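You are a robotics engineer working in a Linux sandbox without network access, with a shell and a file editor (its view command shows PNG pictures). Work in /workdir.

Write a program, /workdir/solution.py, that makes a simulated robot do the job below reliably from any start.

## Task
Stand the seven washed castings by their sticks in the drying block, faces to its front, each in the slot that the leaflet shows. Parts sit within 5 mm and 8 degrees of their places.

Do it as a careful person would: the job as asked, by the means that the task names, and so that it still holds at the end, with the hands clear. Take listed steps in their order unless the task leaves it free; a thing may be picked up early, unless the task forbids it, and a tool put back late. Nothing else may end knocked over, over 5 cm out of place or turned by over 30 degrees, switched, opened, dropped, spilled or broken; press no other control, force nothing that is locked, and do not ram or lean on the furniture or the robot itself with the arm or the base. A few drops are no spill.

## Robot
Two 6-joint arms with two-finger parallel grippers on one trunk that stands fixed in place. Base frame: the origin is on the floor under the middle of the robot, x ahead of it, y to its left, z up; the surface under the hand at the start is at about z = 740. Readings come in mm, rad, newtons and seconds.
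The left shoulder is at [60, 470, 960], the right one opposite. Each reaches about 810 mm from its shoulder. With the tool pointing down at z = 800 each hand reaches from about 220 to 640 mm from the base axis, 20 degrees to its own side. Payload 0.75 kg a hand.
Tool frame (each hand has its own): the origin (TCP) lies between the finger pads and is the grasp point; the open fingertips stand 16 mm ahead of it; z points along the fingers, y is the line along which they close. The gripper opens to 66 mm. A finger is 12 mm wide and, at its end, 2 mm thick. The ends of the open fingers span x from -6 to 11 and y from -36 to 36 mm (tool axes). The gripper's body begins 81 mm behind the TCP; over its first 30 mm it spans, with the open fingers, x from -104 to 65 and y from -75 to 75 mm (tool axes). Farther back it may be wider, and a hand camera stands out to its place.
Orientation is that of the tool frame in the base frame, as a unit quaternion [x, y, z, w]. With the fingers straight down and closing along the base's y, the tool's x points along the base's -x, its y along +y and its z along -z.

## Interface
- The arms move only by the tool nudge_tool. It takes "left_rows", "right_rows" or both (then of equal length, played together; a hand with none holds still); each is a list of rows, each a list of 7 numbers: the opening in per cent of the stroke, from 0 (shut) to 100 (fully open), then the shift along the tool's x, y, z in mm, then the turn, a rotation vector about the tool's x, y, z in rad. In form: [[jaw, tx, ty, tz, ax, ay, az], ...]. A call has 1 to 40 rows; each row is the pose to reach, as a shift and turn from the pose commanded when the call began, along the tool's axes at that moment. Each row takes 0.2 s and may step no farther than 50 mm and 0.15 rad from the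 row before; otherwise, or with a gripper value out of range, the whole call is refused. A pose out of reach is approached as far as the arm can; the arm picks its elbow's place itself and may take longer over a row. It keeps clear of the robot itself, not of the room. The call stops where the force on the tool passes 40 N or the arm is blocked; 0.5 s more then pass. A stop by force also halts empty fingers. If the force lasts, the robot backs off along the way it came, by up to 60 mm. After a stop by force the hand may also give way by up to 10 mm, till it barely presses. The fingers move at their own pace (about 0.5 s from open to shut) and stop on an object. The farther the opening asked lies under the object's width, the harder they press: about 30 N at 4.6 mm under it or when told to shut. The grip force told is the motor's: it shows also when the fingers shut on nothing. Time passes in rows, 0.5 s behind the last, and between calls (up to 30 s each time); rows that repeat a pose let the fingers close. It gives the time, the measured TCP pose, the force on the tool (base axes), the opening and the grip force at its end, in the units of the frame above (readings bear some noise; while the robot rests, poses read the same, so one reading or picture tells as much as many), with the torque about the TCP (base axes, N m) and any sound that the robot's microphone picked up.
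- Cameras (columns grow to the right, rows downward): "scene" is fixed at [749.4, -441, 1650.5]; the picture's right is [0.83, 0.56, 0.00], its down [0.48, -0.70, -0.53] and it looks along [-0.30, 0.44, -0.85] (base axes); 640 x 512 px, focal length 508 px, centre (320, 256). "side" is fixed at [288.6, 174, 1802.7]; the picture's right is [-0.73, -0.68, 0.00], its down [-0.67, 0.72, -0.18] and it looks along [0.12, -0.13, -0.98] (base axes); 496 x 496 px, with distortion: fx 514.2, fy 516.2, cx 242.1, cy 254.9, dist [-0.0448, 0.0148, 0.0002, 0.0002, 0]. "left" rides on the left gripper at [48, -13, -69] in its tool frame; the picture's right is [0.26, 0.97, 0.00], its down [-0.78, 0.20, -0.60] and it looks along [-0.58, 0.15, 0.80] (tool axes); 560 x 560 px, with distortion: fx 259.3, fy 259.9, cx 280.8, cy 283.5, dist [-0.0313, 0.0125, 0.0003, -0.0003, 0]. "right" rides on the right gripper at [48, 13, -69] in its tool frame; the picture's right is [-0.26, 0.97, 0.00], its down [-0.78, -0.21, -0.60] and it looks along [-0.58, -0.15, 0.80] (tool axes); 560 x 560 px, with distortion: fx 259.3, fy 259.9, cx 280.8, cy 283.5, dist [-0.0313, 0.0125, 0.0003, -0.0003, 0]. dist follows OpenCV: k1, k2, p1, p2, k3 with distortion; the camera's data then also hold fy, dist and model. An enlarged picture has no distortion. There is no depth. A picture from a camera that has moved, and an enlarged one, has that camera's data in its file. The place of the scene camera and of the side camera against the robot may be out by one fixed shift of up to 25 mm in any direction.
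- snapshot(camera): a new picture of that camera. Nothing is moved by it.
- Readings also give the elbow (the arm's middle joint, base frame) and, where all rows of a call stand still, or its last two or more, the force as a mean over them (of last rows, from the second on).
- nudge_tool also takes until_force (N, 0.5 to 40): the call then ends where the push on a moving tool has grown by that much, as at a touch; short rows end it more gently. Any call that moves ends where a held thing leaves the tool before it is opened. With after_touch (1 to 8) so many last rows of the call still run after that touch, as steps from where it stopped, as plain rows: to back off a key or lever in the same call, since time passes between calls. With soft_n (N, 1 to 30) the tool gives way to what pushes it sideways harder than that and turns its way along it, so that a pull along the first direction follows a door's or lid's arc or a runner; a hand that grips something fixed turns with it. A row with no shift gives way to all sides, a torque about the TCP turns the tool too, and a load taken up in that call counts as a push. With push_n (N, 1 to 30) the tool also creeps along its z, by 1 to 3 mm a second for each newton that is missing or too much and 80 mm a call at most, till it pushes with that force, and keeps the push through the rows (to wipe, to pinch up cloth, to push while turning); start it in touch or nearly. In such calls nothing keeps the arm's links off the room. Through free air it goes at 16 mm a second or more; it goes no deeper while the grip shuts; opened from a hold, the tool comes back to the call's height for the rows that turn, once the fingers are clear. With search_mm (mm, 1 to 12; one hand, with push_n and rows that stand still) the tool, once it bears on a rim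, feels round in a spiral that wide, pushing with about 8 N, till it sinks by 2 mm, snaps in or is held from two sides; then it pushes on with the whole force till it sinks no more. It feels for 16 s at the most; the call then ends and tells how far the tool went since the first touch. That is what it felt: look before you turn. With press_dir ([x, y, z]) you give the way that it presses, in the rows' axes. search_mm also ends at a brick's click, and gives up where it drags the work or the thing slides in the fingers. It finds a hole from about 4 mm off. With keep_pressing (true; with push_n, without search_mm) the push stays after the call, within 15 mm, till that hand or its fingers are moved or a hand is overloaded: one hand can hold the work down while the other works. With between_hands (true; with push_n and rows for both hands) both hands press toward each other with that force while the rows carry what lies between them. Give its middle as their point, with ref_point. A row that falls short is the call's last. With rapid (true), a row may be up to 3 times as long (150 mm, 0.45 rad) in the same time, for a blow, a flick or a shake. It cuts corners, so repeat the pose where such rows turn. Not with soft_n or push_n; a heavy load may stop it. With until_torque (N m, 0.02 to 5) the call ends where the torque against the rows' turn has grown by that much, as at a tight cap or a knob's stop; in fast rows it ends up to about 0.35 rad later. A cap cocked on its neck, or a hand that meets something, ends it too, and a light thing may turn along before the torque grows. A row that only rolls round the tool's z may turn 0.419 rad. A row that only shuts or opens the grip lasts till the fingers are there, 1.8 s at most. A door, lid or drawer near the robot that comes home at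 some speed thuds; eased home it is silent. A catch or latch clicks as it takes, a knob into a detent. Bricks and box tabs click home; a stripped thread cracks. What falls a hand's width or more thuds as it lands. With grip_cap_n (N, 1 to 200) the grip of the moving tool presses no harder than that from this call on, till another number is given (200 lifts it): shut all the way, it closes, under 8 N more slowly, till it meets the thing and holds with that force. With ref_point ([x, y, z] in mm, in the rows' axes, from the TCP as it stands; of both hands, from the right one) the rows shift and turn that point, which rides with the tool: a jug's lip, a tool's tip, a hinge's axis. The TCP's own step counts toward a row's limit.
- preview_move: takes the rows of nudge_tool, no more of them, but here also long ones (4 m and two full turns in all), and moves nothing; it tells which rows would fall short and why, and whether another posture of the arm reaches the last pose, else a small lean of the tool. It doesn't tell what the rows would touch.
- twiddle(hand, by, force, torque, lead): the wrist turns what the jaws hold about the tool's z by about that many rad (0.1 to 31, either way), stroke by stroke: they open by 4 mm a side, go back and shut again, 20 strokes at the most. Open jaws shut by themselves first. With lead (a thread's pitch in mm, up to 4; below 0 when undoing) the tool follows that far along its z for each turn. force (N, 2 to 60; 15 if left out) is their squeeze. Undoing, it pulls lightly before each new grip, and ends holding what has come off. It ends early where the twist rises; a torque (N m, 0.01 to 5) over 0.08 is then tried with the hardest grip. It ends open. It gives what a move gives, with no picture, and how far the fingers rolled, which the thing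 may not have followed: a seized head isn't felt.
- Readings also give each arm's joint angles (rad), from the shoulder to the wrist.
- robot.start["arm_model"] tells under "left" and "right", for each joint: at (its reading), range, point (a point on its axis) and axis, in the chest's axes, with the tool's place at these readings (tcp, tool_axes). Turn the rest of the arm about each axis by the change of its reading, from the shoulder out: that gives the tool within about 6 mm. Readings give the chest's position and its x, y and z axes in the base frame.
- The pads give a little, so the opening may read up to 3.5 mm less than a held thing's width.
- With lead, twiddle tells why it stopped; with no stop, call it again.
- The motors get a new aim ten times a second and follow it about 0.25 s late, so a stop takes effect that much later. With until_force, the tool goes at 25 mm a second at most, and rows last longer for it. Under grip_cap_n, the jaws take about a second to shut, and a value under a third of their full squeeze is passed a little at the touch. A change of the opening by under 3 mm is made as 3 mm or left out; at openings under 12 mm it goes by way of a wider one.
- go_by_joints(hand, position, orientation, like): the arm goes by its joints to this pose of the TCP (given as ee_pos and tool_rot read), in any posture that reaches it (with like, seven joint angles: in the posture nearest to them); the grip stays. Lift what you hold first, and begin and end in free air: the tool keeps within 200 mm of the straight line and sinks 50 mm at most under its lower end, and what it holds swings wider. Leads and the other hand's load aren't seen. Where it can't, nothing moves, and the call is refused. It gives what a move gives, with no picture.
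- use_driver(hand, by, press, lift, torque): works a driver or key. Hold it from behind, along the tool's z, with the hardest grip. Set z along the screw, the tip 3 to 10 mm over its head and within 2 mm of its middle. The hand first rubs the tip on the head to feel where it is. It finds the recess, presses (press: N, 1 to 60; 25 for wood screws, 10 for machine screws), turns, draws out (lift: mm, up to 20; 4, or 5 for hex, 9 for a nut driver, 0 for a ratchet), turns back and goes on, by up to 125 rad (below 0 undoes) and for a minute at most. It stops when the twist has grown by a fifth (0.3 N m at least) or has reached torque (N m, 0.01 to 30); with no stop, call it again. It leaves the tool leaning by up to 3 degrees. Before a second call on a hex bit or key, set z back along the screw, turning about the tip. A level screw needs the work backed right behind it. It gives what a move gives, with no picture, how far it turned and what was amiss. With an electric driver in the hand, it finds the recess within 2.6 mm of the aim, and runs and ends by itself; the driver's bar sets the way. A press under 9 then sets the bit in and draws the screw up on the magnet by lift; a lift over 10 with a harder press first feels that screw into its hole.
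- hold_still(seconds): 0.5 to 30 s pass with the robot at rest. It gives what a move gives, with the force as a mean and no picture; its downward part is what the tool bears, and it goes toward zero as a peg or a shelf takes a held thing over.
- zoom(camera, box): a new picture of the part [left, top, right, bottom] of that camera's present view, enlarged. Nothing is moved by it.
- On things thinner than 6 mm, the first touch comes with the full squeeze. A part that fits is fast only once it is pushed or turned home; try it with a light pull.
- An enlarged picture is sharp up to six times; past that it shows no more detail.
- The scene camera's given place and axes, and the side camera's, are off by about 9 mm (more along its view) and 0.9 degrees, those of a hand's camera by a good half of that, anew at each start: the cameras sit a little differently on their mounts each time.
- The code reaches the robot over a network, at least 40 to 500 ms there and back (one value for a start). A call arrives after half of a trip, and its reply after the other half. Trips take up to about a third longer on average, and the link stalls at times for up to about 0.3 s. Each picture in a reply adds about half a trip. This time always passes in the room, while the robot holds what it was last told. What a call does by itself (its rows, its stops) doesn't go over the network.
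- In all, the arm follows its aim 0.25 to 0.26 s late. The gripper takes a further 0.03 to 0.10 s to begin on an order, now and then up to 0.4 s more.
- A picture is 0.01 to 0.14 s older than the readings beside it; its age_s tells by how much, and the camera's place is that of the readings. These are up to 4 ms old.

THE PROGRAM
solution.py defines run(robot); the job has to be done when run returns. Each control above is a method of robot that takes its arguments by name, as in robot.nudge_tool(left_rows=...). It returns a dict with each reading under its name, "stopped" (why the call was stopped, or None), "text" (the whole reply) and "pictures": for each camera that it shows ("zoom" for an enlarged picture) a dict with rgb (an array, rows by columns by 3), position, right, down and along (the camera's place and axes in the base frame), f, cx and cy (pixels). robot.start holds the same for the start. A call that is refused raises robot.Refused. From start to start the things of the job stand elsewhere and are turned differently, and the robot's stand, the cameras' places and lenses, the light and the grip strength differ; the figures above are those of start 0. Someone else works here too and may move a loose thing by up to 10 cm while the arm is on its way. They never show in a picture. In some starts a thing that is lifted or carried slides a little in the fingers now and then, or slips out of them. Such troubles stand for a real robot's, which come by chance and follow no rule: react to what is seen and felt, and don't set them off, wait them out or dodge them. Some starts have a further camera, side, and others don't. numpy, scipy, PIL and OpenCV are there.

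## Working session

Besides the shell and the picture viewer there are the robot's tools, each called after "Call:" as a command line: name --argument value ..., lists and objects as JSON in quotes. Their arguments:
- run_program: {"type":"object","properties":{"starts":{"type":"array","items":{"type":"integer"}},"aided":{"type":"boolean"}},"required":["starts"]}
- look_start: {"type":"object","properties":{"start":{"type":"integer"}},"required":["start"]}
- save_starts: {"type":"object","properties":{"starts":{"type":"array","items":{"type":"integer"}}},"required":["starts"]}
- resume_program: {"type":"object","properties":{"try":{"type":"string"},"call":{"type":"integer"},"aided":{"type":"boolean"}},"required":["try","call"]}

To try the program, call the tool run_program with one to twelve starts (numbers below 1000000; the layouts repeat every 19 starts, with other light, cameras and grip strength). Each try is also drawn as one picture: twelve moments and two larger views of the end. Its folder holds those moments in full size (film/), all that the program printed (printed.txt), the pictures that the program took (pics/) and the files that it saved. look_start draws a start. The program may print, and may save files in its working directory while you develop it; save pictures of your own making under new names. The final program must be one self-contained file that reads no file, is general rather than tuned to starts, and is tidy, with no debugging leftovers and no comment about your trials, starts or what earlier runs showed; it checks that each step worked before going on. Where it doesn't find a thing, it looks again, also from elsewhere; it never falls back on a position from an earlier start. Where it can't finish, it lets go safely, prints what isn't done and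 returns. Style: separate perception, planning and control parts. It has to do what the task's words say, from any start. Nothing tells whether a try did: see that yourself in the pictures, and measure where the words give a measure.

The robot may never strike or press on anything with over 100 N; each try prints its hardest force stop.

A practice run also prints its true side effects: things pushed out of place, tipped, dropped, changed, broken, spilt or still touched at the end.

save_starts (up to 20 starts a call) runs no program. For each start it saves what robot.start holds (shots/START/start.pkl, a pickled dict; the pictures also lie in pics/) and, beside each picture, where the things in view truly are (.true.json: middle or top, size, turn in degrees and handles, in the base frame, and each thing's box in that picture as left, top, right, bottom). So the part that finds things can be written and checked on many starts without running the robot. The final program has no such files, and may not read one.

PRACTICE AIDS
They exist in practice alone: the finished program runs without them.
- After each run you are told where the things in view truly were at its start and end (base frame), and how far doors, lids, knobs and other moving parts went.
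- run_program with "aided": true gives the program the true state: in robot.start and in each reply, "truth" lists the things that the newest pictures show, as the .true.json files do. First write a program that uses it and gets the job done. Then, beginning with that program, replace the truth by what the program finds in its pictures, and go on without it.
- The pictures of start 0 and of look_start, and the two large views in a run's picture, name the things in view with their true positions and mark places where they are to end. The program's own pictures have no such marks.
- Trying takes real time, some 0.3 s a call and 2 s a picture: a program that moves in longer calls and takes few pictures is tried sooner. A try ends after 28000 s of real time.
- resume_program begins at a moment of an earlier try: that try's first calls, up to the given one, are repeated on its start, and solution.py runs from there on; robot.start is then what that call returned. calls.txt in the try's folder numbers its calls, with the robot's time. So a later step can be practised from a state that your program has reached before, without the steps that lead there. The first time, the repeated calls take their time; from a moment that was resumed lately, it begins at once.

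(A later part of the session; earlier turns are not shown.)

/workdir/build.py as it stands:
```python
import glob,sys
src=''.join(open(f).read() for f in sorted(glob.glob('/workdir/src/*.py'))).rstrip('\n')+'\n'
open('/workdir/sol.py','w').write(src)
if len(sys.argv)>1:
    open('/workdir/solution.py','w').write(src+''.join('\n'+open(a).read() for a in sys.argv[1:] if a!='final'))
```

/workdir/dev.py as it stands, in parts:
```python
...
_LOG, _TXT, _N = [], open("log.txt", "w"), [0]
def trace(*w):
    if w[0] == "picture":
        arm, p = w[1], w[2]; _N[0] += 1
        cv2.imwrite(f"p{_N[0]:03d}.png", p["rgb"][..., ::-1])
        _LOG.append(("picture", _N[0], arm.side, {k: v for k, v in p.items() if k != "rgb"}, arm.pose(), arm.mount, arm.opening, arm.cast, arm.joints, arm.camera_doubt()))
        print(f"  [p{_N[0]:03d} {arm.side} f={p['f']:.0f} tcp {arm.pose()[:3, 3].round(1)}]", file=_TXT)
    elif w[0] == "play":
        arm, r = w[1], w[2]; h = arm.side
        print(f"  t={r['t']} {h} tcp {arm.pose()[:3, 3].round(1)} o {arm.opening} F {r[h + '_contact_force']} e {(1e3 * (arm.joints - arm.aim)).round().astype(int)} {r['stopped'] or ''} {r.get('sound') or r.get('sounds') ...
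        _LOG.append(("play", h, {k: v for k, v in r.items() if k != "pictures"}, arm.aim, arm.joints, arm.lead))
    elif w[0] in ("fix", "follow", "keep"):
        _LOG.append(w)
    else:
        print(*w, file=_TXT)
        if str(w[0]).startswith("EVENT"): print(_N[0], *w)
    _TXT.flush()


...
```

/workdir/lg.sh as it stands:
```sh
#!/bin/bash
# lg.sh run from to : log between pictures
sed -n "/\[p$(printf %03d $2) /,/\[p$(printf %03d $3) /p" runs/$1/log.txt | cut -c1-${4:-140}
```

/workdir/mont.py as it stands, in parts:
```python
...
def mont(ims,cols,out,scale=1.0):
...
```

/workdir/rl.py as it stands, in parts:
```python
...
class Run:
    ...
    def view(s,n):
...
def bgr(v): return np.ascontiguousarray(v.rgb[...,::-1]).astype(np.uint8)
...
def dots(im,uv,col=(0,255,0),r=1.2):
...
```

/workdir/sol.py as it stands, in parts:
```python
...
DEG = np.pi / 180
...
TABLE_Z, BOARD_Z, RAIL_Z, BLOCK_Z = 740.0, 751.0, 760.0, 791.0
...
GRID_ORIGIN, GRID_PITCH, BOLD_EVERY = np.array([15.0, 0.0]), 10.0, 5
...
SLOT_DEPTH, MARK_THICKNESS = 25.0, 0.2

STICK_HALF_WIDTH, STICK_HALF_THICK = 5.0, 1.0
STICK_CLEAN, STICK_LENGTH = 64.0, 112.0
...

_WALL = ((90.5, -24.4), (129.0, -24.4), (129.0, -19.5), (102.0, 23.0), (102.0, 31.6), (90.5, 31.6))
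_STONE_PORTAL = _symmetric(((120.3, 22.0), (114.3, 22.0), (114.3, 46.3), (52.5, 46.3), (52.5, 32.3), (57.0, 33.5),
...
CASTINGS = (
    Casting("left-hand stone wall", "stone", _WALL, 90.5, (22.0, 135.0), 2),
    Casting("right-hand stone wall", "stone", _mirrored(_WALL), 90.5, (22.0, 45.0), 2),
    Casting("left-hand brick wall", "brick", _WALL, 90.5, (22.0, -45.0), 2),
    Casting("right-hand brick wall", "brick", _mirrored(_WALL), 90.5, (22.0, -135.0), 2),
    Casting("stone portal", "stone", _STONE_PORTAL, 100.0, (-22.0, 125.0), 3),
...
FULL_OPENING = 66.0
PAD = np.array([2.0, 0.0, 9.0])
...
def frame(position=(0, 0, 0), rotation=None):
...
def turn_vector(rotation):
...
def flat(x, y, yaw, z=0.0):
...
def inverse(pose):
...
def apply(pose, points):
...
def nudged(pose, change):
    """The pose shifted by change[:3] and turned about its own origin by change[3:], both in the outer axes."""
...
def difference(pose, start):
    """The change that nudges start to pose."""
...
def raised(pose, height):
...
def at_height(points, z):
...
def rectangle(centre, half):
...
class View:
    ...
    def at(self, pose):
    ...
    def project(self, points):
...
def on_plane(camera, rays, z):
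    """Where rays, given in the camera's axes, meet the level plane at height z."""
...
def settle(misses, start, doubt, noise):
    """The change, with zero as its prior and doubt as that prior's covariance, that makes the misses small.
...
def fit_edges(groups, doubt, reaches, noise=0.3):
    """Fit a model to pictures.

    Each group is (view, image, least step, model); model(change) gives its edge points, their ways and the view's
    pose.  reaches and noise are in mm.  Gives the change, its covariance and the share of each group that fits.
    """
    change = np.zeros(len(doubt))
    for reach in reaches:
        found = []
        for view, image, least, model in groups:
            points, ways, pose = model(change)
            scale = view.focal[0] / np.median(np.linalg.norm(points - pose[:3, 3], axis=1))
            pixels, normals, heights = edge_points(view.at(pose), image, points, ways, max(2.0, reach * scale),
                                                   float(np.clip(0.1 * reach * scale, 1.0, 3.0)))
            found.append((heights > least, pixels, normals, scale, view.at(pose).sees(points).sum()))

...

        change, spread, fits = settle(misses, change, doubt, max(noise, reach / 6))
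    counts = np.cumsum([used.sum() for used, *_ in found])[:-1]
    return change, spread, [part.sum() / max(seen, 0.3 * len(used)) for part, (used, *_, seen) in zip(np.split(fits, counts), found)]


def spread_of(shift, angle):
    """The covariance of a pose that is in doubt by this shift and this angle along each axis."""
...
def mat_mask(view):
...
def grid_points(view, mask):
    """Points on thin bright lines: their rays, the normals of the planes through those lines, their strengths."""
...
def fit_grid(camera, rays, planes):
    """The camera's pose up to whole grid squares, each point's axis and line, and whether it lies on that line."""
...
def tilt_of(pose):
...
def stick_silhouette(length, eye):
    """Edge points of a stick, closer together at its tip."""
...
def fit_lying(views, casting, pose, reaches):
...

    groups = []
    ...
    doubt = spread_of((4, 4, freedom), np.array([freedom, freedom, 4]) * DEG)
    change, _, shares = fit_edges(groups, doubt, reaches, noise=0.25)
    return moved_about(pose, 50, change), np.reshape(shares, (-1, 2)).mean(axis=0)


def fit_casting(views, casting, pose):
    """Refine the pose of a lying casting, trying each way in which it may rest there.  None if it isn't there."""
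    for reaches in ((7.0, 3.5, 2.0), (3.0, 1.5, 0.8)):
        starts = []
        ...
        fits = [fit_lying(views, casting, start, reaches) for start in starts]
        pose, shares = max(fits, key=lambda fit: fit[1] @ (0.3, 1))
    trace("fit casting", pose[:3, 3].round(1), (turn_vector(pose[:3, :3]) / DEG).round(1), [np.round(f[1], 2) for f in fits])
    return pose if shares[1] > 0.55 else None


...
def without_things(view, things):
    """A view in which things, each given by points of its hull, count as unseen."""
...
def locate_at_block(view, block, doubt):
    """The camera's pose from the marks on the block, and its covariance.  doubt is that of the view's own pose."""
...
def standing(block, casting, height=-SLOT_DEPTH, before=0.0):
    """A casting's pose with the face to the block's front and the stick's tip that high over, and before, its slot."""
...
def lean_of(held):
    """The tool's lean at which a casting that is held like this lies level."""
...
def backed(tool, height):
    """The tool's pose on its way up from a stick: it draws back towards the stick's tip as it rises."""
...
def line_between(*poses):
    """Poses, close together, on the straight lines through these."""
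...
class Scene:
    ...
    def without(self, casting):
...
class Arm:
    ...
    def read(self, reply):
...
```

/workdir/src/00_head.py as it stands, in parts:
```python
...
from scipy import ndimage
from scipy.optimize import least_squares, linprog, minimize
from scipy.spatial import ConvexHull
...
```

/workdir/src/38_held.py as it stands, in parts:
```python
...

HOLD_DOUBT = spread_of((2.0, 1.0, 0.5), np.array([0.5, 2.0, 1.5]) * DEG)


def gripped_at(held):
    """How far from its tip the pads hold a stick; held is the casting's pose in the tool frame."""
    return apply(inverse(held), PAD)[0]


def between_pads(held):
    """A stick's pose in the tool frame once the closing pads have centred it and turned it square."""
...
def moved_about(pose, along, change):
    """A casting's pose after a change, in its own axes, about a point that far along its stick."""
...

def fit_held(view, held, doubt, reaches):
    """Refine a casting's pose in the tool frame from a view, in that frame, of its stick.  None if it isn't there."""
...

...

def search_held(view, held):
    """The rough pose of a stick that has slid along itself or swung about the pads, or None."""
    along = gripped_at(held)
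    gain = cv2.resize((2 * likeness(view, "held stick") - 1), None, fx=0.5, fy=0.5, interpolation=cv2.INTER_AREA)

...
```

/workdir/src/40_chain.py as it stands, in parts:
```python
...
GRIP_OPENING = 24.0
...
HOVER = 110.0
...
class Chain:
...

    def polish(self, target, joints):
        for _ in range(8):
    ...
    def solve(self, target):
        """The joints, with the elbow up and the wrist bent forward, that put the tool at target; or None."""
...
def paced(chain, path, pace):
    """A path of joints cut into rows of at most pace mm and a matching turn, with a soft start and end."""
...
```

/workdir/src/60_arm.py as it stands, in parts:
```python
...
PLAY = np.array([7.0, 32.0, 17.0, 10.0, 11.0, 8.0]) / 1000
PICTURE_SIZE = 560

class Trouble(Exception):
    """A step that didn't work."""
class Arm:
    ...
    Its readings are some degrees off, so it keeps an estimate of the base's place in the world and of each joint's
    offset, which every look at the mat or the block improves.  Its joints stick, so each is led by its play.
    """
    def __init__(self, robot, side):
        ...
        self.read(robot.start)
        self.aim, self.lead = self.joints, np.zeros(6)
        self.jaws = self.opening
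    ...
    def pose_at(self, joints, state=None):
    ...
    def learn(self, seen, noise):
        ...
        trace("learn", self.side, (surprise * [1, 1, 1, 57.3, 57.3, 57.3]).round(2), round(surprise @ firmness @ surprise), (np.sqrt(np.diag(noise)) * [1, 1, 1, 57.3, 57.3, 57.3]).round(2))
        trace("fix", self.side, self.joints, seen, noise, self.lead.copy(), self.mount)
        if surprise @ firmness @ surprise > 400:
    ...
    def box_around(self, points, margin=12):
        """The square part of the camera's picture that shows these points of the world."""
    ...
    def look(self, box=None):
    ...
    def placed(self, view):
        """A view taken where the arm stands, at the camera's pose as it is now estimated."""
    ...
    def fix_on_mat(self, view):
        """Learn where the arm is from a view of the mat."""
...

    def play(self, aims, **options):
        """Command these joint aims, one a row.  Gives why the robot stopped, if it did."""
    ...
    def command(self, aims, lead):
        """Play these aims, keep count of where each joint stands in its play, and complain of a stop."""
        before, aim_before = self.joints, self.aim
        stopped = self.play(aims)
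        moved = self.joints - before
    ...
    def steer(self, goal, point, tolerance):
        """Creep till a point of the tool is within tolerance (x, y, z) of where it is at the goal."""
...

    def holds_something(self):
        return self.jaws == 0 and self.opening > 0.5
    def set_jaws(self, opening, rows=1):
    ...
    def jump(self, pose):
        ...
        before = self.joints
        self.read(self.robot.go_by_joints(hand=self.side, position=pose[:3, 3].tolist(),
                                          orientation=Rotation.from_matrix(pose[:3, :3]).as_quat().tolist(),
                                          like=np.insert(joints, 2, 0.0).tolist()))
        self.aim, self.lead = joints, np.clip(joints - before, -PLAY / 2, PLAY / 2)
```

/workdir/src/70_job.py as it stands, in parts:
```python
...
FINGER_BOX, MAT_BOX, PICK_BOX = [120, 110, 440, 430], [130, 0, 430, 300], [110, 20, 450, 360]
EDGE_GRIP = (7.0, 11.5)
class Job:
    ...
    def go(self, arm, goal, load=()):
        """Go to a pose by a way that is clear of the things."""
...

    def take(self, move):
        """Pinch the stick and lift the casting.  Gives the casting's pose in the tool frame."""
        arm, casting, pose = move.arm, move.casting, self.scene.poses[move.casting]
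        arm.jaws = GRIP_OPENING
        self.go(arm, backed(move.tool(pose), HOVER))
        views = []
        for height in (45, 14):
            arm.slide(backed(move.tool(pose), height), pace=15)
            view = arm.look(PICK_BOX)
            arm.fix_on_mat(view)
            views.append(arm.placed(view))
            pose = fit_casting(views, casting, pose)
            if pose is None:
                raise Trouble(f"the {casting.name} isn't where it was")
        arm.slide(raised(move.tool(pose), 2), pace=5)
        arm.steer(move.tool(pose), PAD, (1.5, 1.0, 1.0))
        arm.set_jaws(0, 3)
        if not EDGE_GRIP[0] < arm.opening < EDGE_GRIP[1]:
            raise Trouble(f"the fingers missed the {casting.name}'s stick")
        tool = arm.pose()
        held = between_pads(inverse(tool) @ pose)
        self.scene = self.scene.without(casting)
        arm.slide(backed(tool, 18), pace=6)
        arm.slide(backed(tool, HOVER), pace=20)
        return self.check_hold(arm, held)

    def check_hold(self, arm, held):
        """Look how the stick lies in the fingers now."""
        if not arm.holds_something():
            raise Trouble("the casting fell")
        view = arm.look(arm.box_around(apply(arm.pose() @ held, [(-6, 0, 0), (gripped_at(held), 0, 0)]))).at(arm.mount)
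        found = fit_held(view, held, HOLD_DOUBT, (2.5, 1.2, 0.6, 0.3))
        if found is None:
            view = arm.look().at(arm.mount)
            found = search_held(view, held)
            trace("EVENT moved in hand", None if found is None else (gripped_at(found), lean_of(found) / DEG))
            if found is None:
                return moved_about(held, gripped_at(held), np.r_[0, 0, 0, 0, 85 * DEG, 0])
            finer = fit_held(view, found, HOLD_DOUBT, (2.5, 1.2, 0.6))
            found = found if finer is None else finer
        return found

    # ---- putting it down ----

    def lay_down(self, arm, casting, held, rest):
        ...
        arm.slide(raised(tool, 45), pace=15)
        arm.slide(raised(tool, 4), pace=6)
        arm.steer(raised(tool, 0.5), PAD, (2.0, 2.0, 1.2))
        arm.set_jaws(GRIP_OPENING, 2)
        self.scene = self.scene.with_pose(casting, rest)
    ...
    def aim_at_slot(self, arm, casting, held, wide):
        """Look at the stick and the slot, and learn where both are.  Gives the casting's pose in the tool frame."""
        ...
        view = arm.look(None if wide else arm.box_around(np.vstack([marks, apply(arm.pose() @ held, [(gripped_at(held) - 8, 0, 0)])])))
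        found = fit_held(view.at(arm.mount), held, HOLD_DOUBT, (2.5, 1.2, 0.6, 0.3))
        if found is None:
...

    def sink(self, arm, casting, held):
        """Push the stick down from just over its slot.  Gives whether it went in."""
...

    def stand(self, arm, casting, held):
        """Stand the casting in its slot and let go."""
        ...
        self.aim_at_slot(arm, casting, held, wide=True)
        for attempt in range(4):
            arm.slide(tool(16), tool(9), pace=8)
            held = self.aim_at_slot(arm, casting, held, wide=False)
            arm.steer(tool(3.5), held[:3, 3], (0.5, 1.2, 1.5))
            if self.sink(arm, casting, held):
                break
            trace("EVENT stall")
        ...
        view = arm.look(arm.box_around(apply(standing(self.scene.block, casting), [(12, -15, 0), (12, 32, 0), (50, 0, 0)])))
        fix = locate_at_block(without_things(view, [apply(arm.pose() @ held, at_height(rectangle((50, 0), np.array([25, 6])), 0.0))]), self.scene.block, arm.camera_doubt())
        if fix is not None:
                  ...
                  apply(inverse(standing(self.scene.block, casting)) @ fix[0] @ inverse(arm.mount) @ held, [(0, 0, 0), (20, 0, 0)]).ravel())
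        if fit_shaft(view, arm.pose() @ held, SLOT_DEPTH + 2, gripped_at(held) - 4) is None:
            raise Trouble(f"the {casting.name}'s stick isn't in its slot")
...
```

```bash
cd /workdir && cp -r src src_v1 && python - <<'E'
import re
def sub(f,a,b,cnt=1):
    s=open(f).read(); assert a in s,(f,a); open(f,'w').write(s.replace(a,b,cnt))
# wall outline
sub('src/10_things.py','_WALL = ((90.5, -24.4), (129.0, -24.4), (129.0, -19.5), (102.0, 23.0), (102.0, 31.6), (90.5, 31.6))','_WALL = ((91.5, -24.4), (129.0, -24.4), (129.0, -19.5), (102.0, 23.0), (102.0, 31.6), (91.5, 31.6))')
s=open('src/10_things.py').read().replace(', 90.5, (22.0',', 91.5, (22.0').replace('STICK_HALF_THICK = 5.0, 1.0','STICK_HALF_THICK = 4.95, 1.0'); open('src/10_things.py','w').write(s)
# per-group noise
sub('src/32_edges.py','''        change, spread, fits = settle(misses, change, doubt, max(noise, reach / 6))
    counts = np.cumsum([used.sum() for used, *_ in found])[:-1]
    return change, spread, [part.sum() / max(seen, 0.3 * len(used)) for part, (used, *_, seen) in zip(np.split(fits, counts), found)]
''','''        counts = [used.sum() for used, *_ in found]
        noises = np.repeat(np.maximum(np.broadcast_to(noise, len(groups)), reach / 6), counts)
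        change, spread, fits = settle(misses, change, doubt, noises)
    parts = np.split(fits, np.cumsum(counts)[:-1])
    return change, spread, [part.sum() / max(seen, 0.3 * len(used)) for part, (used, *_, seen) in zip(parts, found)]
''')
sub('src/36_find.py','change, _, shares = fit_edges(groups, doubt, reaches, noise=0.25)','change, _, shares = fit_edges(groups, doubt, reaches, noise=(0.6, 0.12) * len(views))')
sub('src/36_find.py','(3.0, 1.5, 0.8)):','(3.0, 1.5, 0.8, 0.6)):')
sub('src/36_find.py','key=lambda fit: fit[1] @ (0.3, 1))','key=lambda fit: fit[1] @ (0.3, 1) - 0.15 * (tilt_of(fit[0]) > 3 * DEG))')
sub('src/36_find.py','return pose if shares[1] > 0.55 else None','return pose if shares[1] > 0.45 else None')
E
cat > t1.py <<'E'
from rl import *
import sol,sys
sol.trace=lambda *w: print('  ',*w)
TIPS=[(-113,-85),(-57,-405),(-113,125),(-113,20),(-57,395),(-57,265),(-57,-277)]
for name in sys.argv[1:]:
  R=Run(name); cnt=0
  for n,p in R.pics.items():
    if abs(p['meta']['f']-425)<12 and cnt<5:
        k=np.argmin([abs(t[1]-p['tool'][1,3]) for t in TIPS]); cnt+=1
        print(name,n,k,end=''); fit_casting([R.view(n)],CASTINGS[k],flat(TIPS[k][0]+2,TIPS[k][1]-2,.03,761))
E
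python build.py && python t1.py 011_start4 012_start1 012_start2 009_start1
```

```text
011_start4 19 1   fit casting [ -56.8 -405.   761. ] [ 0.   0.  -0.1] [array([0.64, 0.98])]
011_start4 20 1   fit casting [ -56.8 -405.   761. ] [ 0.   0.  -0.1] [array([0.51, 1.  ])]
011_start4 28 2   fit casting [-112.   125.2  761. ] [-0.  0.  0.] [array([1.  , 0.72]), array([1.  , 0.76])]
011_start4 29 2   fit casting [-113.4  125.1  761. ] [-0.   0.  -0.4] [array([0.9 , 0.62]), array([0.  , 0.38])]
011_start4 42 2   fit casting [-111.5  124.8  761. ] [-0.   0.  -0.1] [array([0.77, 0.75]), array([0.77, 0.79])]
012_start1 19 3   fit casting [-112.9   20.3  761. ] [ 0.   0.  -0.2] [array([0.94, 0.85]), array([0.7 , 0.48])]
012_start1 32 3   fit casting [-112.8   20.6  761. ] [ 0.   0.  -0.2] [array([0.95, 0.87]), array([0.9 , 0.85])]
012_start1 45 3   fit casting [-112.8   20.5  761. ] [ 0.   0.  -0.1] [array([1. , 0.8]), array([0.94, 0.82])]
012_start1 58 3   fit casting [-112.8   20.6  761. ] [ 0.   0.  -0.2] [array([1.  , 0.79]), array([0.88, 0.76])]
012_start1 71 3   fit casting [-112.8   20.5  761. ] [ 0.   0.  -0.1] [array([1.  , 0.79]), array([0.94, 0.77])]
012_start2 19 3   fit casting [-112.8   20.4  761. ] [-0.  -0.  -0.1] [array([0.51, 0.77]), array([0.45, 0.38])]
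012_start2 20 3   fit casting [-112.5   21.2  761. ] [ 0.  -0.  -0.1] [array([0.  , 0.66]), array([0.13, 0.25])]
012_start2 33 3   fit casting [-112.8   20.6  761. ] [-0.  -0.  -0.2] [array([0.58, 0.79]), array([0.51, 0.45])]
012_start2 34 3   fit casting [-112.8   20.4  761. ] [-0. -0.  0.] [array([0.26, 0.66]), array([0.32, 0.24])]
009_start1 19 4   fit casting [-56.8 395.  761. ] [-0.  0.  0.] [array([0.11, 0.99])]
009_start1 20 4   fit casting [-56.8 395.  761. ] [-0.  0. -0.] [array([0.14, 1.  ])]
009_start1 26 1   fit casting [ -56.8 -405.   761. ] [ 0.   0.  -0.2] [array([0.83, 0.9 ])]
009_start1 27 1   fit casting [ -56.8 -405.   761. ] [ 0.   0.  -0.1] [array([0.51, 1.  ])]
009_start1 33 5   fit casting [-56.8 265.  761. ] [-0.  0.  0.] [array([0.35, 0.98])]
```

```bash
cd /workdir && python - <<'E'
def sub(f,a,b,cnt=1):
    s=open(f).read(); assert a in s,(f,a); open(f,'w').write(s.replace(a,b,cnt))
def between(f,a,b,new):
    s=open(f).read(); i=s.index(a); j=s.index(b,i) if b else len(s); open(f,'w').write(s[:i]+new+s[j:])
f='src/38_held.py'
between(f,'HOLD_DOUBT =','\n\n\ndef gripped_at','''# How far a stick's pose is in doubt as the pads close on it, and afterwards, when it can only swing about them.
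CLOSING_DOUBT = spread_of((2.0, 1.0, 0.02), np.array([0.1, 0.02, 2.0]) * DEG)
SWING_DOUBT = spread_of((0.03, 0.3, 0.03), np.array([0.3, 3.0, 1.0]) * DEG)
HOLD_DOUBT = spread_of((2.0, 1.0, 0.5), np.array([0.5, 2.0, 1.5]) * DEG)''')
between(f,'def fit_held(','\n\n\ndef search_held','''def fit_held(view, held, doubt, reaches=(2.5, 1.2, 0.6, 0.3)):
    """Refine a casting's pose in the tool frame from a view, in that frame, of its stick.  None if it isn't there.

    Light and blur make the stick look a little wider or narrower, so its width is left free.
    """
    along = gripped_at(held)
    points, ways = stick_silhouette(along - 4, apply(inverse(held), view.pose[:3, 3]))
    outward, shafts = np.cross(ways, (0, 0, 1)), points[:, 0] > 2 * STICK_HALF_WIDTH

    def model(chosen):
        def edges(change):
            pose = moved_about(held, along, change[:6])
            return apply(pose, (points + change[6] * outward)[chosen]), ways[chosen] @ pose[:3, :3].T, view.pose
        return edges

    groups = [(view, view.rgb, 8, model(chosen)) for chosen in (shafts, ~shafts)]
    change, _, shares = fit_edges(groups, block_diag(doubt, 0.15 ** 2), reaches, noise=0.08)
    trace("held", (change * [1, 1, 1, 57.3, 57.3, 57.3, 1]).round(2), np.round(shares, 2))
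    return moved_about(held, along, change[:6]) if shares[0] > 0.5 and shares[1] > 0.35 else None''')
sub('src/00_head.py','from scipy.optimize','from scipy.linalg import block_diag\nfrom scipy.optimize')
sub('src/40_chain.py','''    def polish(self''','''    def loads(self, joints):
        """The moment of the arm's own weight about each joint, in kg m."""
        pose, points, axes = self.forward(joints)
        middles = (points[1:3].mean(axis=0), points[2:5:2].mean(axis=0), apply(pose, (0, 0, -130)))
        moments = [mass * (np.cross(middle - points, (0, 0, -1)) * axes).sum(axis=1) * (np.arange(6) < carriers)
                   for middle, mass, carriers in zip(middles, (0.8, 0.9, 1.0), (2, 3, 6))]
        return sum(moments) / 1000

    def polish(self''')
f='src/60_arm.py'
between(f,'PLAY = ','PICTURE_SIZE','''# How far each joint comes to rest from its aim after turning forward (first row) and back: unloaded, and per kg m.
SLACK = np.array([[-2.2, -5.3, -2.0, -1.4, -3.0, -2.8], [3.4, 11.3, 17.0, 1.7, 3.4, 3.6]]) / 1000
SAG = np.array([[0, 10.4, 0, 153, 150, 0], [0, 38.6, 0, 153, 150, 0]]) / 1000
RUN_UP = np.array([7, 14, 12, 14, 14, 14]) / 1000
SHOULDER = np.array([0, 1.0, 0, 0, 0, 0])
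''')
sub(f,'self.aim, self.lead = self.joints, np.zeros(6)','self.aim, self.trim = self.joints, np.zeros((2, 6))')
sub(f,'Its joints stick, so each is led by its play.','Its joints stick, so each aim is set off by the slack\n    that the joint is known to have.')
sub(f,'self.lead.copy(), ','')
between(f,'    def play(self','    def holds_something','''    def play(self, aims):
        """Command these joint aims, one a row, and complain if the robot stops."""
        poses = [self.chain.pose(aim) for aim in (self.aim, *aims)]
        steps = [np.linalg.norm(difference(b, a).reshape(2, 3), axis=1) / (45, 0.135) for a, b in zip(poses, poses[1:])]
        aims = np.vstack([np.linspace(a, b, int(step.max()) + 2)[1:] for a, b, step in zip((self.aim, *aims), aims, steps)])
        for batch in np.split(aims, range(40, len(aims), 40)):
            before, start = self.joints, inverse(self.chain.pose(self.aim))
            rows = [[100 * self.jaws / FULL_OPENING, *step[:3, 3].tolist(), *turn_vector(step[:3, :3]).tolist()]
                    for step in (start @ self.chain.pose(aim) for aim in batch)]
            reply = self.robot.nudge_tool(**{f"{self.side}_rows": rows})
            self.read(reply)
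            self.aim = self.joints if reply["stopped"] else batch[-1]
            self.doubt[4:, 4:] += np.diag((0.7 * DEG) ** 2 * np.abs(self.joints - before) + (0.02 * DEG) ** 2)
            trace("play", self, reply)
            if reply["stopped"]:
                raise Trouble(f"the {self.side} arm was stopped: {reply['stopped']}")

    def aim_for(self, joints, ways):
        """The aim at which the joints come to rest here, after turning forward (1) or back (-1); 0 is in between."""
        forward, back = SLACK + SAG * self.chain.loads(joints) + self.trim
        return joints - (forward + back) / 2 - ways * (forward - back) / 2

    def follow(self, path, pace, touching=False):
        """Go along a path of joint readings, at most pace mm a row.  In free air, learn from how the joints miss its end."""
        path = np.array([self.joints, *paced(self.chain, [self.joints, *path], pace)])
        rows = np.arange(len(path))
        turns = path[np.minimum(rows + 2, rows[-1])] - path[np.maximum(rows - 3, 0)]
        aims = [self.aim_for(joints, np.tanh(turning / 0.002)) for joints, turning in zip(path, turns)]
        self.play(aims + aims[-1:])
        trace("follow", self.side, path[-1], turns[-1], self.joints, self.aim, self.trim, touching)
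        if not touching:
            slid = np.array([turns[-1], -turns[-1]]) > 0.005
            self.trim = np.clip(self.trim + 0.7 * slid * (self.joints - path[-1]), -0.012, 0.012)

    def joints_for(self, pose):
        joints = self.solve(pose)
        if joints is None:
            raise Trouble(f"the {self.side} arm can't reach that far")
        return joints

    def travel(self, poses, pace=30.0, touching=False):
        """Go through these poses by the joints."""
        self.follow([self.joints_for(pose) for pose in poses], pace, touching)

    def slide(self, *poses, pace=10.0, touching=False):
        """Go straight through these poses."""
        self.travel(line_between(self.pose(), *poses), pace, touching)

    def home_in(self, goal, near_enough):
        """Come down to the goal with a run-up of every joint, again and again till near_enough() says so."""
        joints = self.joints_for(goal)
        turns = joints - self.joints_for(raised(goal, 8))
        for _ in range(8):
            self.follow([joints - np.sign(turns) * np.maximum(np.abs(turns), RUN_UP)], 8)
            self.follow([joints], 6)
            if near_enough():
                return True
        return False

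    def shoulder_way(self, point):
        """How a point of the tool moves for each rad that the shoulder alone bends forward."""
        return (apply(self.pose_at(self.joints + 0.001 * SHOULDER), point) - apply(self.pose(), point)) / 0.001

    def bow(self, point, drop):
        """Lower a point of the tool by the shoulder alone.  The other joints stay stuck, so its way is exactly known."""
        self.play([self.aim - SHOULDER * drop / self.shoulder_way(point)[2]] * 2)

    def relax(self):
        """Stop pressing on whatever the hand touches."""
        self.play([self.aim_for(self.joints, 0)] * 2)

''')
sub(f,'''        before = self.joints
        self.read(self.robot.go''','''        self.read(self.robot.go''')
sub(f,'self.aim, self.lead = joints, np.clip(joints - before, -PLAY / 2, PLAY / 2)','self.aim = joints')
f='src/70_job.py'
between(f,'    def take(self','    # ---- putting it down','''    def take(self, move):
        """Pinch the stick and lift the casting.  Gives the casting's pose in the tool frame."""
        arm, casting, pose = move.arm, move.casting, self.scene.poses[move.casting]
        arm.jaws = GRIP_OPENING
        self.go(arm, backed(move.tool(pose), HOVER))
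        views = []
        for height in (45, 14):
            arm.slide(backed(move.tool(pose), height), pace=15)
            view = arm.look(PICK_BOX)
            arm.fix_on_mat(view)
            views.append(arm.placed(view))
            pose = fit_casting(views, casting, pose)
            if pose is None:
                raise Trouble(f"the {casting.name} isn't where it was")

        def near_enough():
            miss = difference(move.tool(pose) @ frame(PAD), arm.pose() @ frame(PAD))
            trace("pick miss", miss[:3], miss[3:] / DEG)
            return (np.abs(miss[:3]) < (2.5, 1.5, 1.2)).all()

        arm.slide(raised(move.tool(pose), 3), pace=6)
        if not arm.home_in(move.tool(pose), near_enough):
            raise Trouble(f"the fingers don't get down to the {casting.name}'s stick")
        arm.set_jaws(0, 3)
        if not EDGE_GRIP[0] < arm.opening < EDGE_GRIP[1]:
            raise Trouble(f"the fingers missed the {casting.name}'s stick")
        view = arm.look(PICK_BOX)
        arm.fix_on_mat(view)
        tool = arm.pose()
        held = between_pads(inverse(tool) @ pose)
        held = fit_held(self.look_at_stick(arm, held), held, CLOSING_DOUBT)
        if held is None:
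            raise Trouble(f"the {casting.name}'s stick isn't between the fingers")
        trace("keep", "held", held)
        self.scene = self.scene.without(casting)
        arm.slide(backed(tool, 18), pace=6)
        arm.slide(backed(tool, HOVER), pace=20)
        return self.check_hold(arm, held)

    def look_at_stick(self, arm, held):
        return arm.look(arm.box_around(apply(arm.pose() @ held, [(-6, 0, 0), (gripped_at(held), 0, 0)]))).at(arm.mount)

    def check_hold(self, arm, held):
        """Look how the stick lies in the fingers now."""
        if not arm.holds_something():
            raise Trouble("the casting fell")
        found = fit_held(self.look_at_stick(arm, held), held, SWING_DOUBT)
        if found is None:
            view = arm.look().at(arm.mount)
            found = search_held(view, held)
            trace("EVENT moved in hand", None if found is None else (gripped_at(found), lean_of(found) / DEG))
            if found is None:
                return moved_about(held, gripped_at(held), np.r_[0, 0, 0, 0, 85 * DEG, 0])
            finer = fit_held(view, found, HOLD_DOUBT, (2.5, 1.2, 0.6))
            found = found if finer is None else finer
        return found

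''')
sub(f,'''        arm.slide(raised(tool, 4), pace=6)
        arm.steer(raised(tool, 0.5), PAD, (2.0, 2.0, 1.2))
''','''        arm.slide(raised(tool, 30), pace=6)
        arm.slide(raised(tool, 3), pace=6, touching=True)
        for _ in range(4):
            trace("lay miss", difference(tool, arm.pose())[:3])
            if arm.pose()[2, 3] < tool[2, 3] + 0.7:
                break
            arm.bow(PAD, arm.pose()[2, 3] - tool[2, 3] + 0.3)
        arm.relax()
''')
sub(f,'found = fit_held(view.at(arm.mount), held, HOLD_DOUBT, (2.5, 1.2, 0.6, 0.3))','found = fit_held(view.at(arm.mount), held, SWING_DOUBT)')
between(f,'    def sink(self','    def stand(self','''    def sink(self, arm, casting, held, before):
        """Put the stick's tip into the slot's mouth, aiming that far before it, and the stick down.  Gives whether it went in."""
        tip, mouth = held[:3, 3], standing(self.scene.block, casting, 0.0, before)
        way = arm.shoulder_way(tip)

        def height():
            return apply(arm.pose(), tip)[2] - BLOCK_Z

        def near_enough():
            miss = (apply(arm.pose(), tip) - way * height() / way[2] - mouth[:3, 3]) @ self.scene.block[:3, :3]
            trace("slot miss", miss[:2], round(height(), 1), difference(mouth, arm.pose() @ held)[3:] / DEG)
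            return abs(miss[0]) < 0.6 and abs(miss[1]) < 1.5 and 1 < height() < 7

        arm.home_in(nudged(mouth, np.r_[4 * way / way[2], 0, 0, 0]) @ inverse(held), near_enough)
        for _ in range(3):
            arm.bow(tip, min(height() + 5.5, 9.0))
            trace("bow", round(height(), 1))
            if height() < -3.5:
                break
        else:
            return False
        for depth in (15, SLOT_DEPTH, SLOT_DEPTH + 2):
            arm.slide(standing(self.scene.block, casting, -depth, before) @ inverse(held), pace=4, touching=True)
            trace("sink", round(height(), 1), difference(mouth, arm.pose() @ held)[:2], difference(mouth, arm.pose() @ held)[3:] / DEG)
            if height() < 1.5 - SLOT_DEPTH or height() > 7 - depth:
                break
        arm.relax()
        return height() < 5 - SLOT_DEPTH

''')
sub(f,'''        for attempt in range(4):
            arm.slide(tool(16), tool(9), pace=8)
            held = self.aim_at_slot(arm, casting, held, wide=False)
            arm.steer(tool(3.5), held[:3, 3], (0.5, 1.2, 1.5))
            if self.sink(arm, casting, held):
''','''        for before in (0, -2, 2, -4, 4):
            arm.slide(tool(18), tool(9), pace=8)
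            held = self.aim_at_slot(arm, casting, held, wide=False)
            if self.sink(arm, casting, held, before):
''')
between(f,'        fix = locate_at_block(without_things(view, [apply(arm.pose() @ held, at_height(rectangle((50','        if fit_shaft','')
sub('dev.py',', arm.aim, arm.joints, arm.lead))',', arm.aim, arm.joints))')
sub('dev.py','''    elif w[0] in ("fix", "follow", "keep"):
        _LOG.append(w)''','''    elif w[0] in ("fix", "follow", "keep"):
        _LOG.append(w)
        if w[0] == "follow": print("      miss", (1e3 * (w[4] - w[2])).round().astype(int), "turn", (1e3 * w[3]).round().astype(int), file=_TXT)''')
E
python build.py dev.py && python -c "import solution" && rm -f log.txt
```

```text
(no output)
```

Call:
run_program --starts '[4,1]'

```text
start 4: the program ran to its end; ended at 249 s after 149 calls; force stops 0; side effects: washed wall is still touched; picture: runs/013_start4/film.png
truly, at the start (base frame, mm): drying block middle [443.0, -5.0, 771.0], turned -90.0 degrees; washed stone portal middle [379.0, 390.0, 764.0], turned -90.0 degrees; washed brick portal middle [376.0, 260.0, 764.0], turned -90.0 degrees; washed bridge face middle [376.0, -282.0, 764.0], turned -90.0 degrees; washed left-hand stone wall middle [327.0, -87.0, 764.0], turned -90.0 degrees; washed right-hand stone wall middle [383.0, -413.0, 764.0], turned -90.0 degrees; washed left-hand brick wall middle [327.0, 123.0, 764.0], turned -90.0 degrees; washed right-hand brick wall middle [327.0, 12.0, 764.0], turned -90.0 degrees; long work board middle [375.0, -5.0, 750.0], turned -90.0 degrees
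truly, at the end (base frame, mm): drying block middle [443.0, -5.0, 771.0], turned -90.0 degrees; washed stone portal middle [379.0, 390.0, 764.0], turned -90.0 degrees; washed brick portal middle [376.0, 260.0, 764.0], turned -90.0 degrees; washed bridge face middle [376.0, -282.0, 764.0], turned -90.0 degrees; washed left-hand stone wall middle [327.0, -87.0, 764.0], turned -90.0 degrees; washed right-hand stone wall middle [383.0, -413.0, 764.0], turned -90.0 degrees; washed left-hand brick wall middle [347.0, 410.0, 964.0], turned -90.0 degrees; washed right-hand brick wall middle [327.0, 12.0, 764.0], turned -90.0 degrees; yellow plug middle [341.0, 608.0, 746.0], turned -91.0 degrees; red plug middle [293.0, 625.0, 746.0], turned -91.0 degrees; blue plug middle [341.0, 642.0, 746.0], turned -91.0 degrees; red lead middle [571.0, 624.0, 742.0]; white lead middle [571.0, 658.0, 742.0]; yellow lead middle [619.0, 607.0, 742.0]; blue lead middle [619.0, 641.0, 742.0]; green lead middle [571.0, 692.0, 742.0]
20 EVENT the left-hand brick wall isn't where it was
39 EVENT stall
41 EVENT stall
43 EVENT stall
45 EVENT stall
47 EVENT stall
48 EVENT the left-hand brick wall's stick doesn't go into its slot
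Not done: the left-hand stone wall doesn't stand in its slot.
Not done: the right-hand stone wall doesn't stand in its slot.
Not done: the left-hand brick wall doesn't stand in its slot.
Not done: the right-hand brick wall doesn't stand in its slot.
Not done: the stone portal doesn't stand in its slot.
Not done: the brick portal doesn't stand in its slot.
Not done: the bridge face doesn't stand in its slot.

start 1: the program ran to its end; ended at 695 s after 421 calls; force stops 0; side effects: none; picture: runs/013_start1/film.png
truly, at the start (base frame, mm): drying block middle [493.0, -55.0, 771.0], turned -90.0 degrees; washed stone portal middle [429.0, 340.0, 764.0], turned -90.0 degrees; washed brick portal middle [426.0, 210.0, 764.0], turned -90.0 degrees; washed bridge face middle [426.0, -332.0, 764.0], turned -90.0 degrees; washed left-hand stone wall middle [377.0, -137.0, 764.0], turned -90.0 degrees; washed right-hand stone wall middle [433.0, -463.0, 764.0], turned -90.0 degrees; washed left-hand brick wall middle [377.0, 73.0, 764.0], turned -90.0 degrees; washed right-hand brick wall middle [377.0, -38.0, 764.0], turned -90.0 degrees; long work board middle [425.0, -55.0, 750.0], turned -90.0 degrees
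truly, at the end (base frame, mm): drying block middle [493.0, -55.0, 771.0], turned -90.0 degrees; washed stone portal middle [429.0, 340.0, 764.0], turned -90.0 degrees; washed brick portal middle [426.0, 210.0, 764.0], turned -90.0 degrees; washed bridge face middle [426.0, -332.0, 764.0], turned -90.0 degrees; washed left-hand stone wall middle [377.0, -137.0, 764.0], turned -90.0 degrees; washed right-hand stone wall middle [510.0, -12.0, 831.0], turned -90.0 degrees; washed left-hand brick wall middle [376.0, -47.0, 764.0], turned -102.0 degrees; washed right-hand brick wall middle [510.0, -191.0, 831.0], turned -90.0 degrees; red lead middle [621.0, 574.0, 742.0]; white lead middle [621.0, 608.0, 742.0]; long work board middle [425.0, -55.0, 750.0], turned -90.0 degrees; yellow lead middle [669.0, 557.0, 742.0]; green lead middle [621.0, 642.0, 742.0]; blue lead middle [669.0, 591.0, 742.0]
34 EVENT stall
42 EVENT the right arm was stopped: stopped in row 7 (right hand): the held thing left the tool; the commanded pose is now the measured one
56 EVENT the fingers missed the left-hand brick wall's stick
70 EVENT the left-hand brick wall isn't where it was
90 EVENT the left-hand brick wall isn't where it was
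104 EVENT the left-hand brick wall isn't where it was
118 EVENT the left-hand brick wall isn't where it was
132 EVENT the left-hand brick wall isn't where it was
146 EVENT the fingers don't get down to the left-hand brick wall's stick
160 EVENT the left-hand brick wall isn't where it was
Not done: the left-hand stone wall doesn't stand in its slot.
Not done: the left-hand brick wall doesn't stand in its slot.
Not done: the stone portal doesn't stand in its slot.
Not done: the brick portal doesn't stand in its slot.
Not done: the bridge face doesn't stand in its slot.
```

```bash
cd /workdir && ./lg.sh 013_start4 19 20 150; echo ....; ./lg.sh 013_start4 33 41 150 | grep -v "block shares"
```

```text
  [p019 left f=419 tcp [-69.  124.8 815.1]]
fit casting [-112.4  125.8  761. ] [-0.   0.   0.1] [array([1.  , 0.78]), array([0.94, 0.79])]
  t=67.9 left tcp [-56.1 126.3 783.8] o 24.2 F [-3.9, 3.8, 1.2] e [ 1  2 15  0  1 -3]  
      miss [-2 -2  3  2 -1 -5] turn [-14  57 -27  -2 -24 -17]
  [p020 left f=419 tcp [-56.  126.1 783.6]]
....
  [p033 left f=419 tcp [-72.7 122.9 815.6]]
fit casting [-112.7  125.2  761. ] [-0.  0.  0.] [array([1.  , 0.79]), array([0.89, 0.77])]
  t=117.9 left tcp [-56.6 125.  783.6] o 24.2 F [-3.0, 4.0, 2.1] e [ 4  6  7 -3  9 10]  
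      miss [ 0  3 -6 -1  7  1] turn [-19  60 -32  -2 -21 -31]
  [p034 left f=419 tcp [-56.2 124.6 783.8]]
learn left [ 0.56 -0.51 -0.13  0.02  0.3  -0.07] 0 [1.88 0.93 0.38 0.39 0.94 0.11]
fit casting [-112.7  125.2  761. ] [-0.   0.  -0.1] [array([0.95, 0.68]), array([0.92, 0.59])]
  t=120.6 left tcp [-55.1 123.3 773.1] o 24.2 F [-0.1, -0.6, 1.1] e [ 2  6 -4 -5  5  5]  
      miss [ 1  1 -7 -1 -1 -5] turn [ -1  16   6   2 -22  -8]
  t=122.5 left tcp [-61.4 128.2 773.6] o 24.2 F [4.3, -5.0, -2.2] e [-3 43  1  3 -9 -4]  
      miss [-1  1  3  4 -3 -2] turn [  5  -9  15 -10   9  14]
  t=124.4 left tcp [-57.1 125.4 768.6] o 24.2 F [-3.5, 3.7, 2.5] e [ 2  8  9 -2  7  1]  
      miss [-1  2  1  3  1 -5] turn [ -5  13 -13   8 -10 -10]
pick miss [ 0.55 -0.38  0.7 ] [ 0.09 -0.26  0.13]
  t=125.9 left tcp [-55.9 124.2 768.1] o 9.0 F [-3.1, 3.1, 2.2] e [ 3  6 12  0 -5 -1]  
  [p035 left f=419 tcp [-55.7 123.8 768.1]]
learn left [ 7.71 -0.15 -1.06  0.08  4.38 -0.03] 33 [1.14 0.93 0.51 0.45 0.67 0.14]
  [p036 left f=684 tcp [-55.1 124.  768.4]]
held [-0.4   0.19 -0.   -0.03 -0.    1.17 -0.22] [0.89 0.95]
  t=128.9 left tcp [-56.  126.4 784.5] o 9.0 F [0.5, -0.9, -2.5] e [-1 49  1 -3  3 -6]  
      miss [-1  6 -2 -4 10 -3] turn [  0 -24   0  -2  23   8]
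  t=131.6 left tcp [-105.4  123.4  879.1] o 9.0 F [3.2, -4.1, -2.0] e [-3 41  2  0 -5 -4]  
      miss [ 0 -3  2  3 -5  2] turn [ 28 -84  29   6  39  43]
  [p037 left f=677 tcp [-105.1  123.5  879. ]]
held [-0.   -0.43  0.   -0.12 -0.18 -0.53  0.07] [0.85 0.98]
  t=137.3 left tcp [ 46.9 -44.9 881. ] o 8.7 F [-2.2, 7.7, 1.0] e [-2  8 11 12 -2 -6]  
      miss [ 1 -1  2  1  0 -2] turn [  13  113 -121 -179   47   81]
  [p038 left f=259 tcp [ 46.5 -45.1 881.2]]
held [ 0.    0.06 -0.   -0.17 -0.32 -0.23  0.06] [0.97 0.98]
block marks [ 1.4  -8.79  4.7 ] 1.8084947
learn left [-2.26 -4.11  5.3  -0.67 -0.36 -1.95] 5 [0.4  0.7  0.62 0.16 0.13 0.24]
  t=140.8 left tcp [ 83.4 -45.4 858.6] o 8.7 F [-3.0, 7.6, 1.7] e [ 2  7 13  8  1 -5]  
      miss [-1 -2  3 -4 -6  0] turn [ -9  29 -18  -5  -7   9]
  [p039 left f=597 tcp [ 82.5 -45.7 858.7]]
held [ 0.    0.06 -0.   -0.21 -0.13 -0.24  0.06] [1. 1.]
block marks [-1.6  -0.85  2.19] 1.6862855
learn left [ 0.19  0.25  0.15 -0.11 -0.11 -0.1 ] 0 [0.46 1.47 0.63 0.41 0.24 0.69]
  t=143.1 left tcp [ 86.3 -39.6 857.7] o 8.7 F [-3.3, 6.8, 0.8] e [ 1 15 18  1 -9  8]  
      miss [-1 -3  6 -9 -7  6] turn [-7  1 -4 19 15 -9]
  t=145.1 left tcp [ 83.3 -46.1 852.9] o 8.7 F [-3.8, 7.7, 2.0] e [-3  8 10 13  2 -3]  
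      miss [ 0  1 -2  3 -2  3] turn [  6  15 -15  -4  -6   7]
slot miss [-0.05 -0.69] 3.8 [ 0.31 -0.15 -0.08]
  t=146.2 left tcp [ 83.4 -45.8 847.8] o 8.7 F [-2.7, 7.0, 3.4] e [-2  5  9  3  2 -3]  
bow -1.3
  t=147.3 left tcp [ 83.6 -46.1 847.7] o 8.7 F [-0.9, 2.7, 4.3] e [-2  0  9 -4  2  4]  
bow -1.2
  t=148.4 left tcp [ 84.4 -46.4 846.6] o 8.7 F [-0.2, 4.3, 6.5] e [-2  1  0 -8  4  3]  
bow -2.3
EVENT stall
  [p040 left f=259 tcp [ 84.  -46.4 846.7]]
  t=151.1 left tcp [ 84.7 -45.9 864.5] o 8.7 F [3.7, -9.1, -2.3] e [-1 55  2 -1 -5  5]  
      miss [-1  2  0 -5  2 -1] turn [  0 -17   3   7   5 -16]
  t=153.2 left tcp [ 82.3 -45.1 860.6] o 8.7 F [0.1, 0.5, 1.0] e [ 0  2  3 15  3 -7]  
      miss [ 1 -6  1  6  1 -4] turn [ 0 12  2 -4 -6 17]
  [p041 left f=587 tcp [ 81.9 -45.5 860.7]]
```

```bash
cd /workdir && ./lg.sh 013_start4 20 21 150 | head -5; cd runs/013_start4 && python ../../mont.py ../../v/o.png 3 0.75 p020.png p034.png p035.png p036.png p039.png p040.png
```

```text
  [p020 left f=419 tcp [-56.  126.1 783.6]]
learn left [ 0.75 -1.37 -0.07  0.16  0.34 -0.12] 0 [1.86 0.89 0.37 0.37 0.93 0.12]
fit casting [-112.5  125.9  761. ] [-0.  0. -1.] [array([0.89, 0.26]), array([0.92, 0.27])]
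EVENT the left-hand brick wall isn't where it was
  t=69.5 left tcp [-55.6 125.1 783.9] o 24.2 F [-3.2, 3.5, 1.3] e [ 1  3 14 -1  0 -2]  
```

View /workdir/v/o.png

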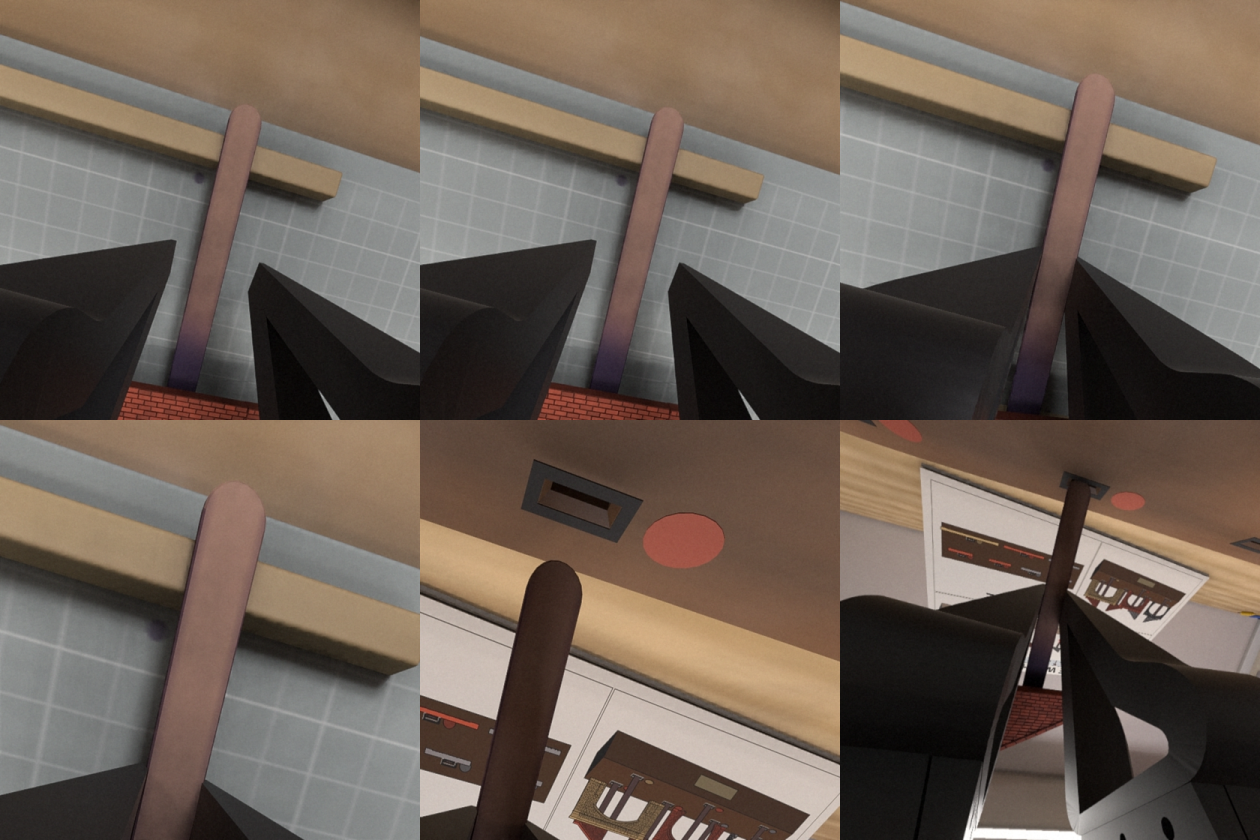

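```bash
cd /workdir && cat > t6.py <<'E'
from rl import *
import sys
R=Run(sys.argv[1]); ims=[]
for n in map(int,sys.argv[2:]):
    p=R.pics[n]; v=R.view(n); v=v.at(p['tool']@p['mount']); im=bgr(v)
    mask=mat_mask(v); rays,planes,strength=grid_points(v,mask)
    cam,spread,axis,line,good=fit_grid(v.pose,rays,planes)
    print(n,difference(cam,v.pose)*[1,1,1,57.3,57.3,57.3],good.mean(),[good[axis==a].sum() for a in (0,1)])
    spots=on_plane(cam,rays,BOARD_Z)
    for a in (0,1):
        print(a,[(int(l),int(((axis==a)&(line==l)).sum()),round(float(np.median(spots[(axis==a)&(line==l),a])-GRID_ORIGIN[a]-10*l),2)) for l in np.unique(line[axis==a]) if ((axis==a)&(line==l)).sum()>15])
    uv=v.project(on_plane(v.pose,rays,BOARD_Z))
    dots(im,uv[good],(0,255,0),.6); dots(im,uv[~good],(0,0,255),.6); ims.append(im)
mont(ims,len(ims),'v/o.png')
E
python t6.py 013_start4 34 35
```

```text
34 [-9.44 -0.51 -0.13  0.02  0.3  -0.07] 0.5068333333333334 [np.int64(1592), np.int64(1449)]
0 [(-14, 259, 1.89), (-13, 175, -0.03), (-12, 225, -0.05), (-11, 747, 0.17), (-10, 874, -0.2), (-9, 546, -0.04), (-8, 296, -1.81), (-7, 48, -0.29), (-6, 64, -0.41), (-5, 21, -0.56)]
1 [(6, 221, 0.01), (7, 280, -0.33), (8, 205, 0.28), (9, 187, -0.11), (10, 136, -0.46), (11, 350, 3.38), (12, 18, -1.75), (13, 20, 4.54), (14, 225, 0.06), (15, 109, -0.14), (16, 115, 0.52), (17, 217, 0.12), (18, 277, -0.24), (19, 222, 0.3), (20, 128, -0.1), (21, 28, -0.45)]
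35 [-2.31 -0.17 -1.1   0.11  4.38 -0.01] 0.5533557046979866 [np.int64(1960), np.int64(1338)]
0 [(-14, 503, 0.11), (-13, 73, -1.06), (-12, 104, -0.4), (-11, 654, 0.07), (-10, 897, -0.11), (-9, 712, -0.02), (-8, 461, -0.41)]
1 [(6, 39, 4.18), (7, 368, -0.39), (8, 335, 0.23), (9, 254, -0.13), (10, 182, -0.39), (11, 133, 0.02), (12, 24, -3.51), (13, 36, 4.44), (14, 137, 0.29), (15, 151, -0.28), (16, 177, 0.47), (17, 258, 0.35), (18, 329, -0.15), (19, 130, -0.43)]
```

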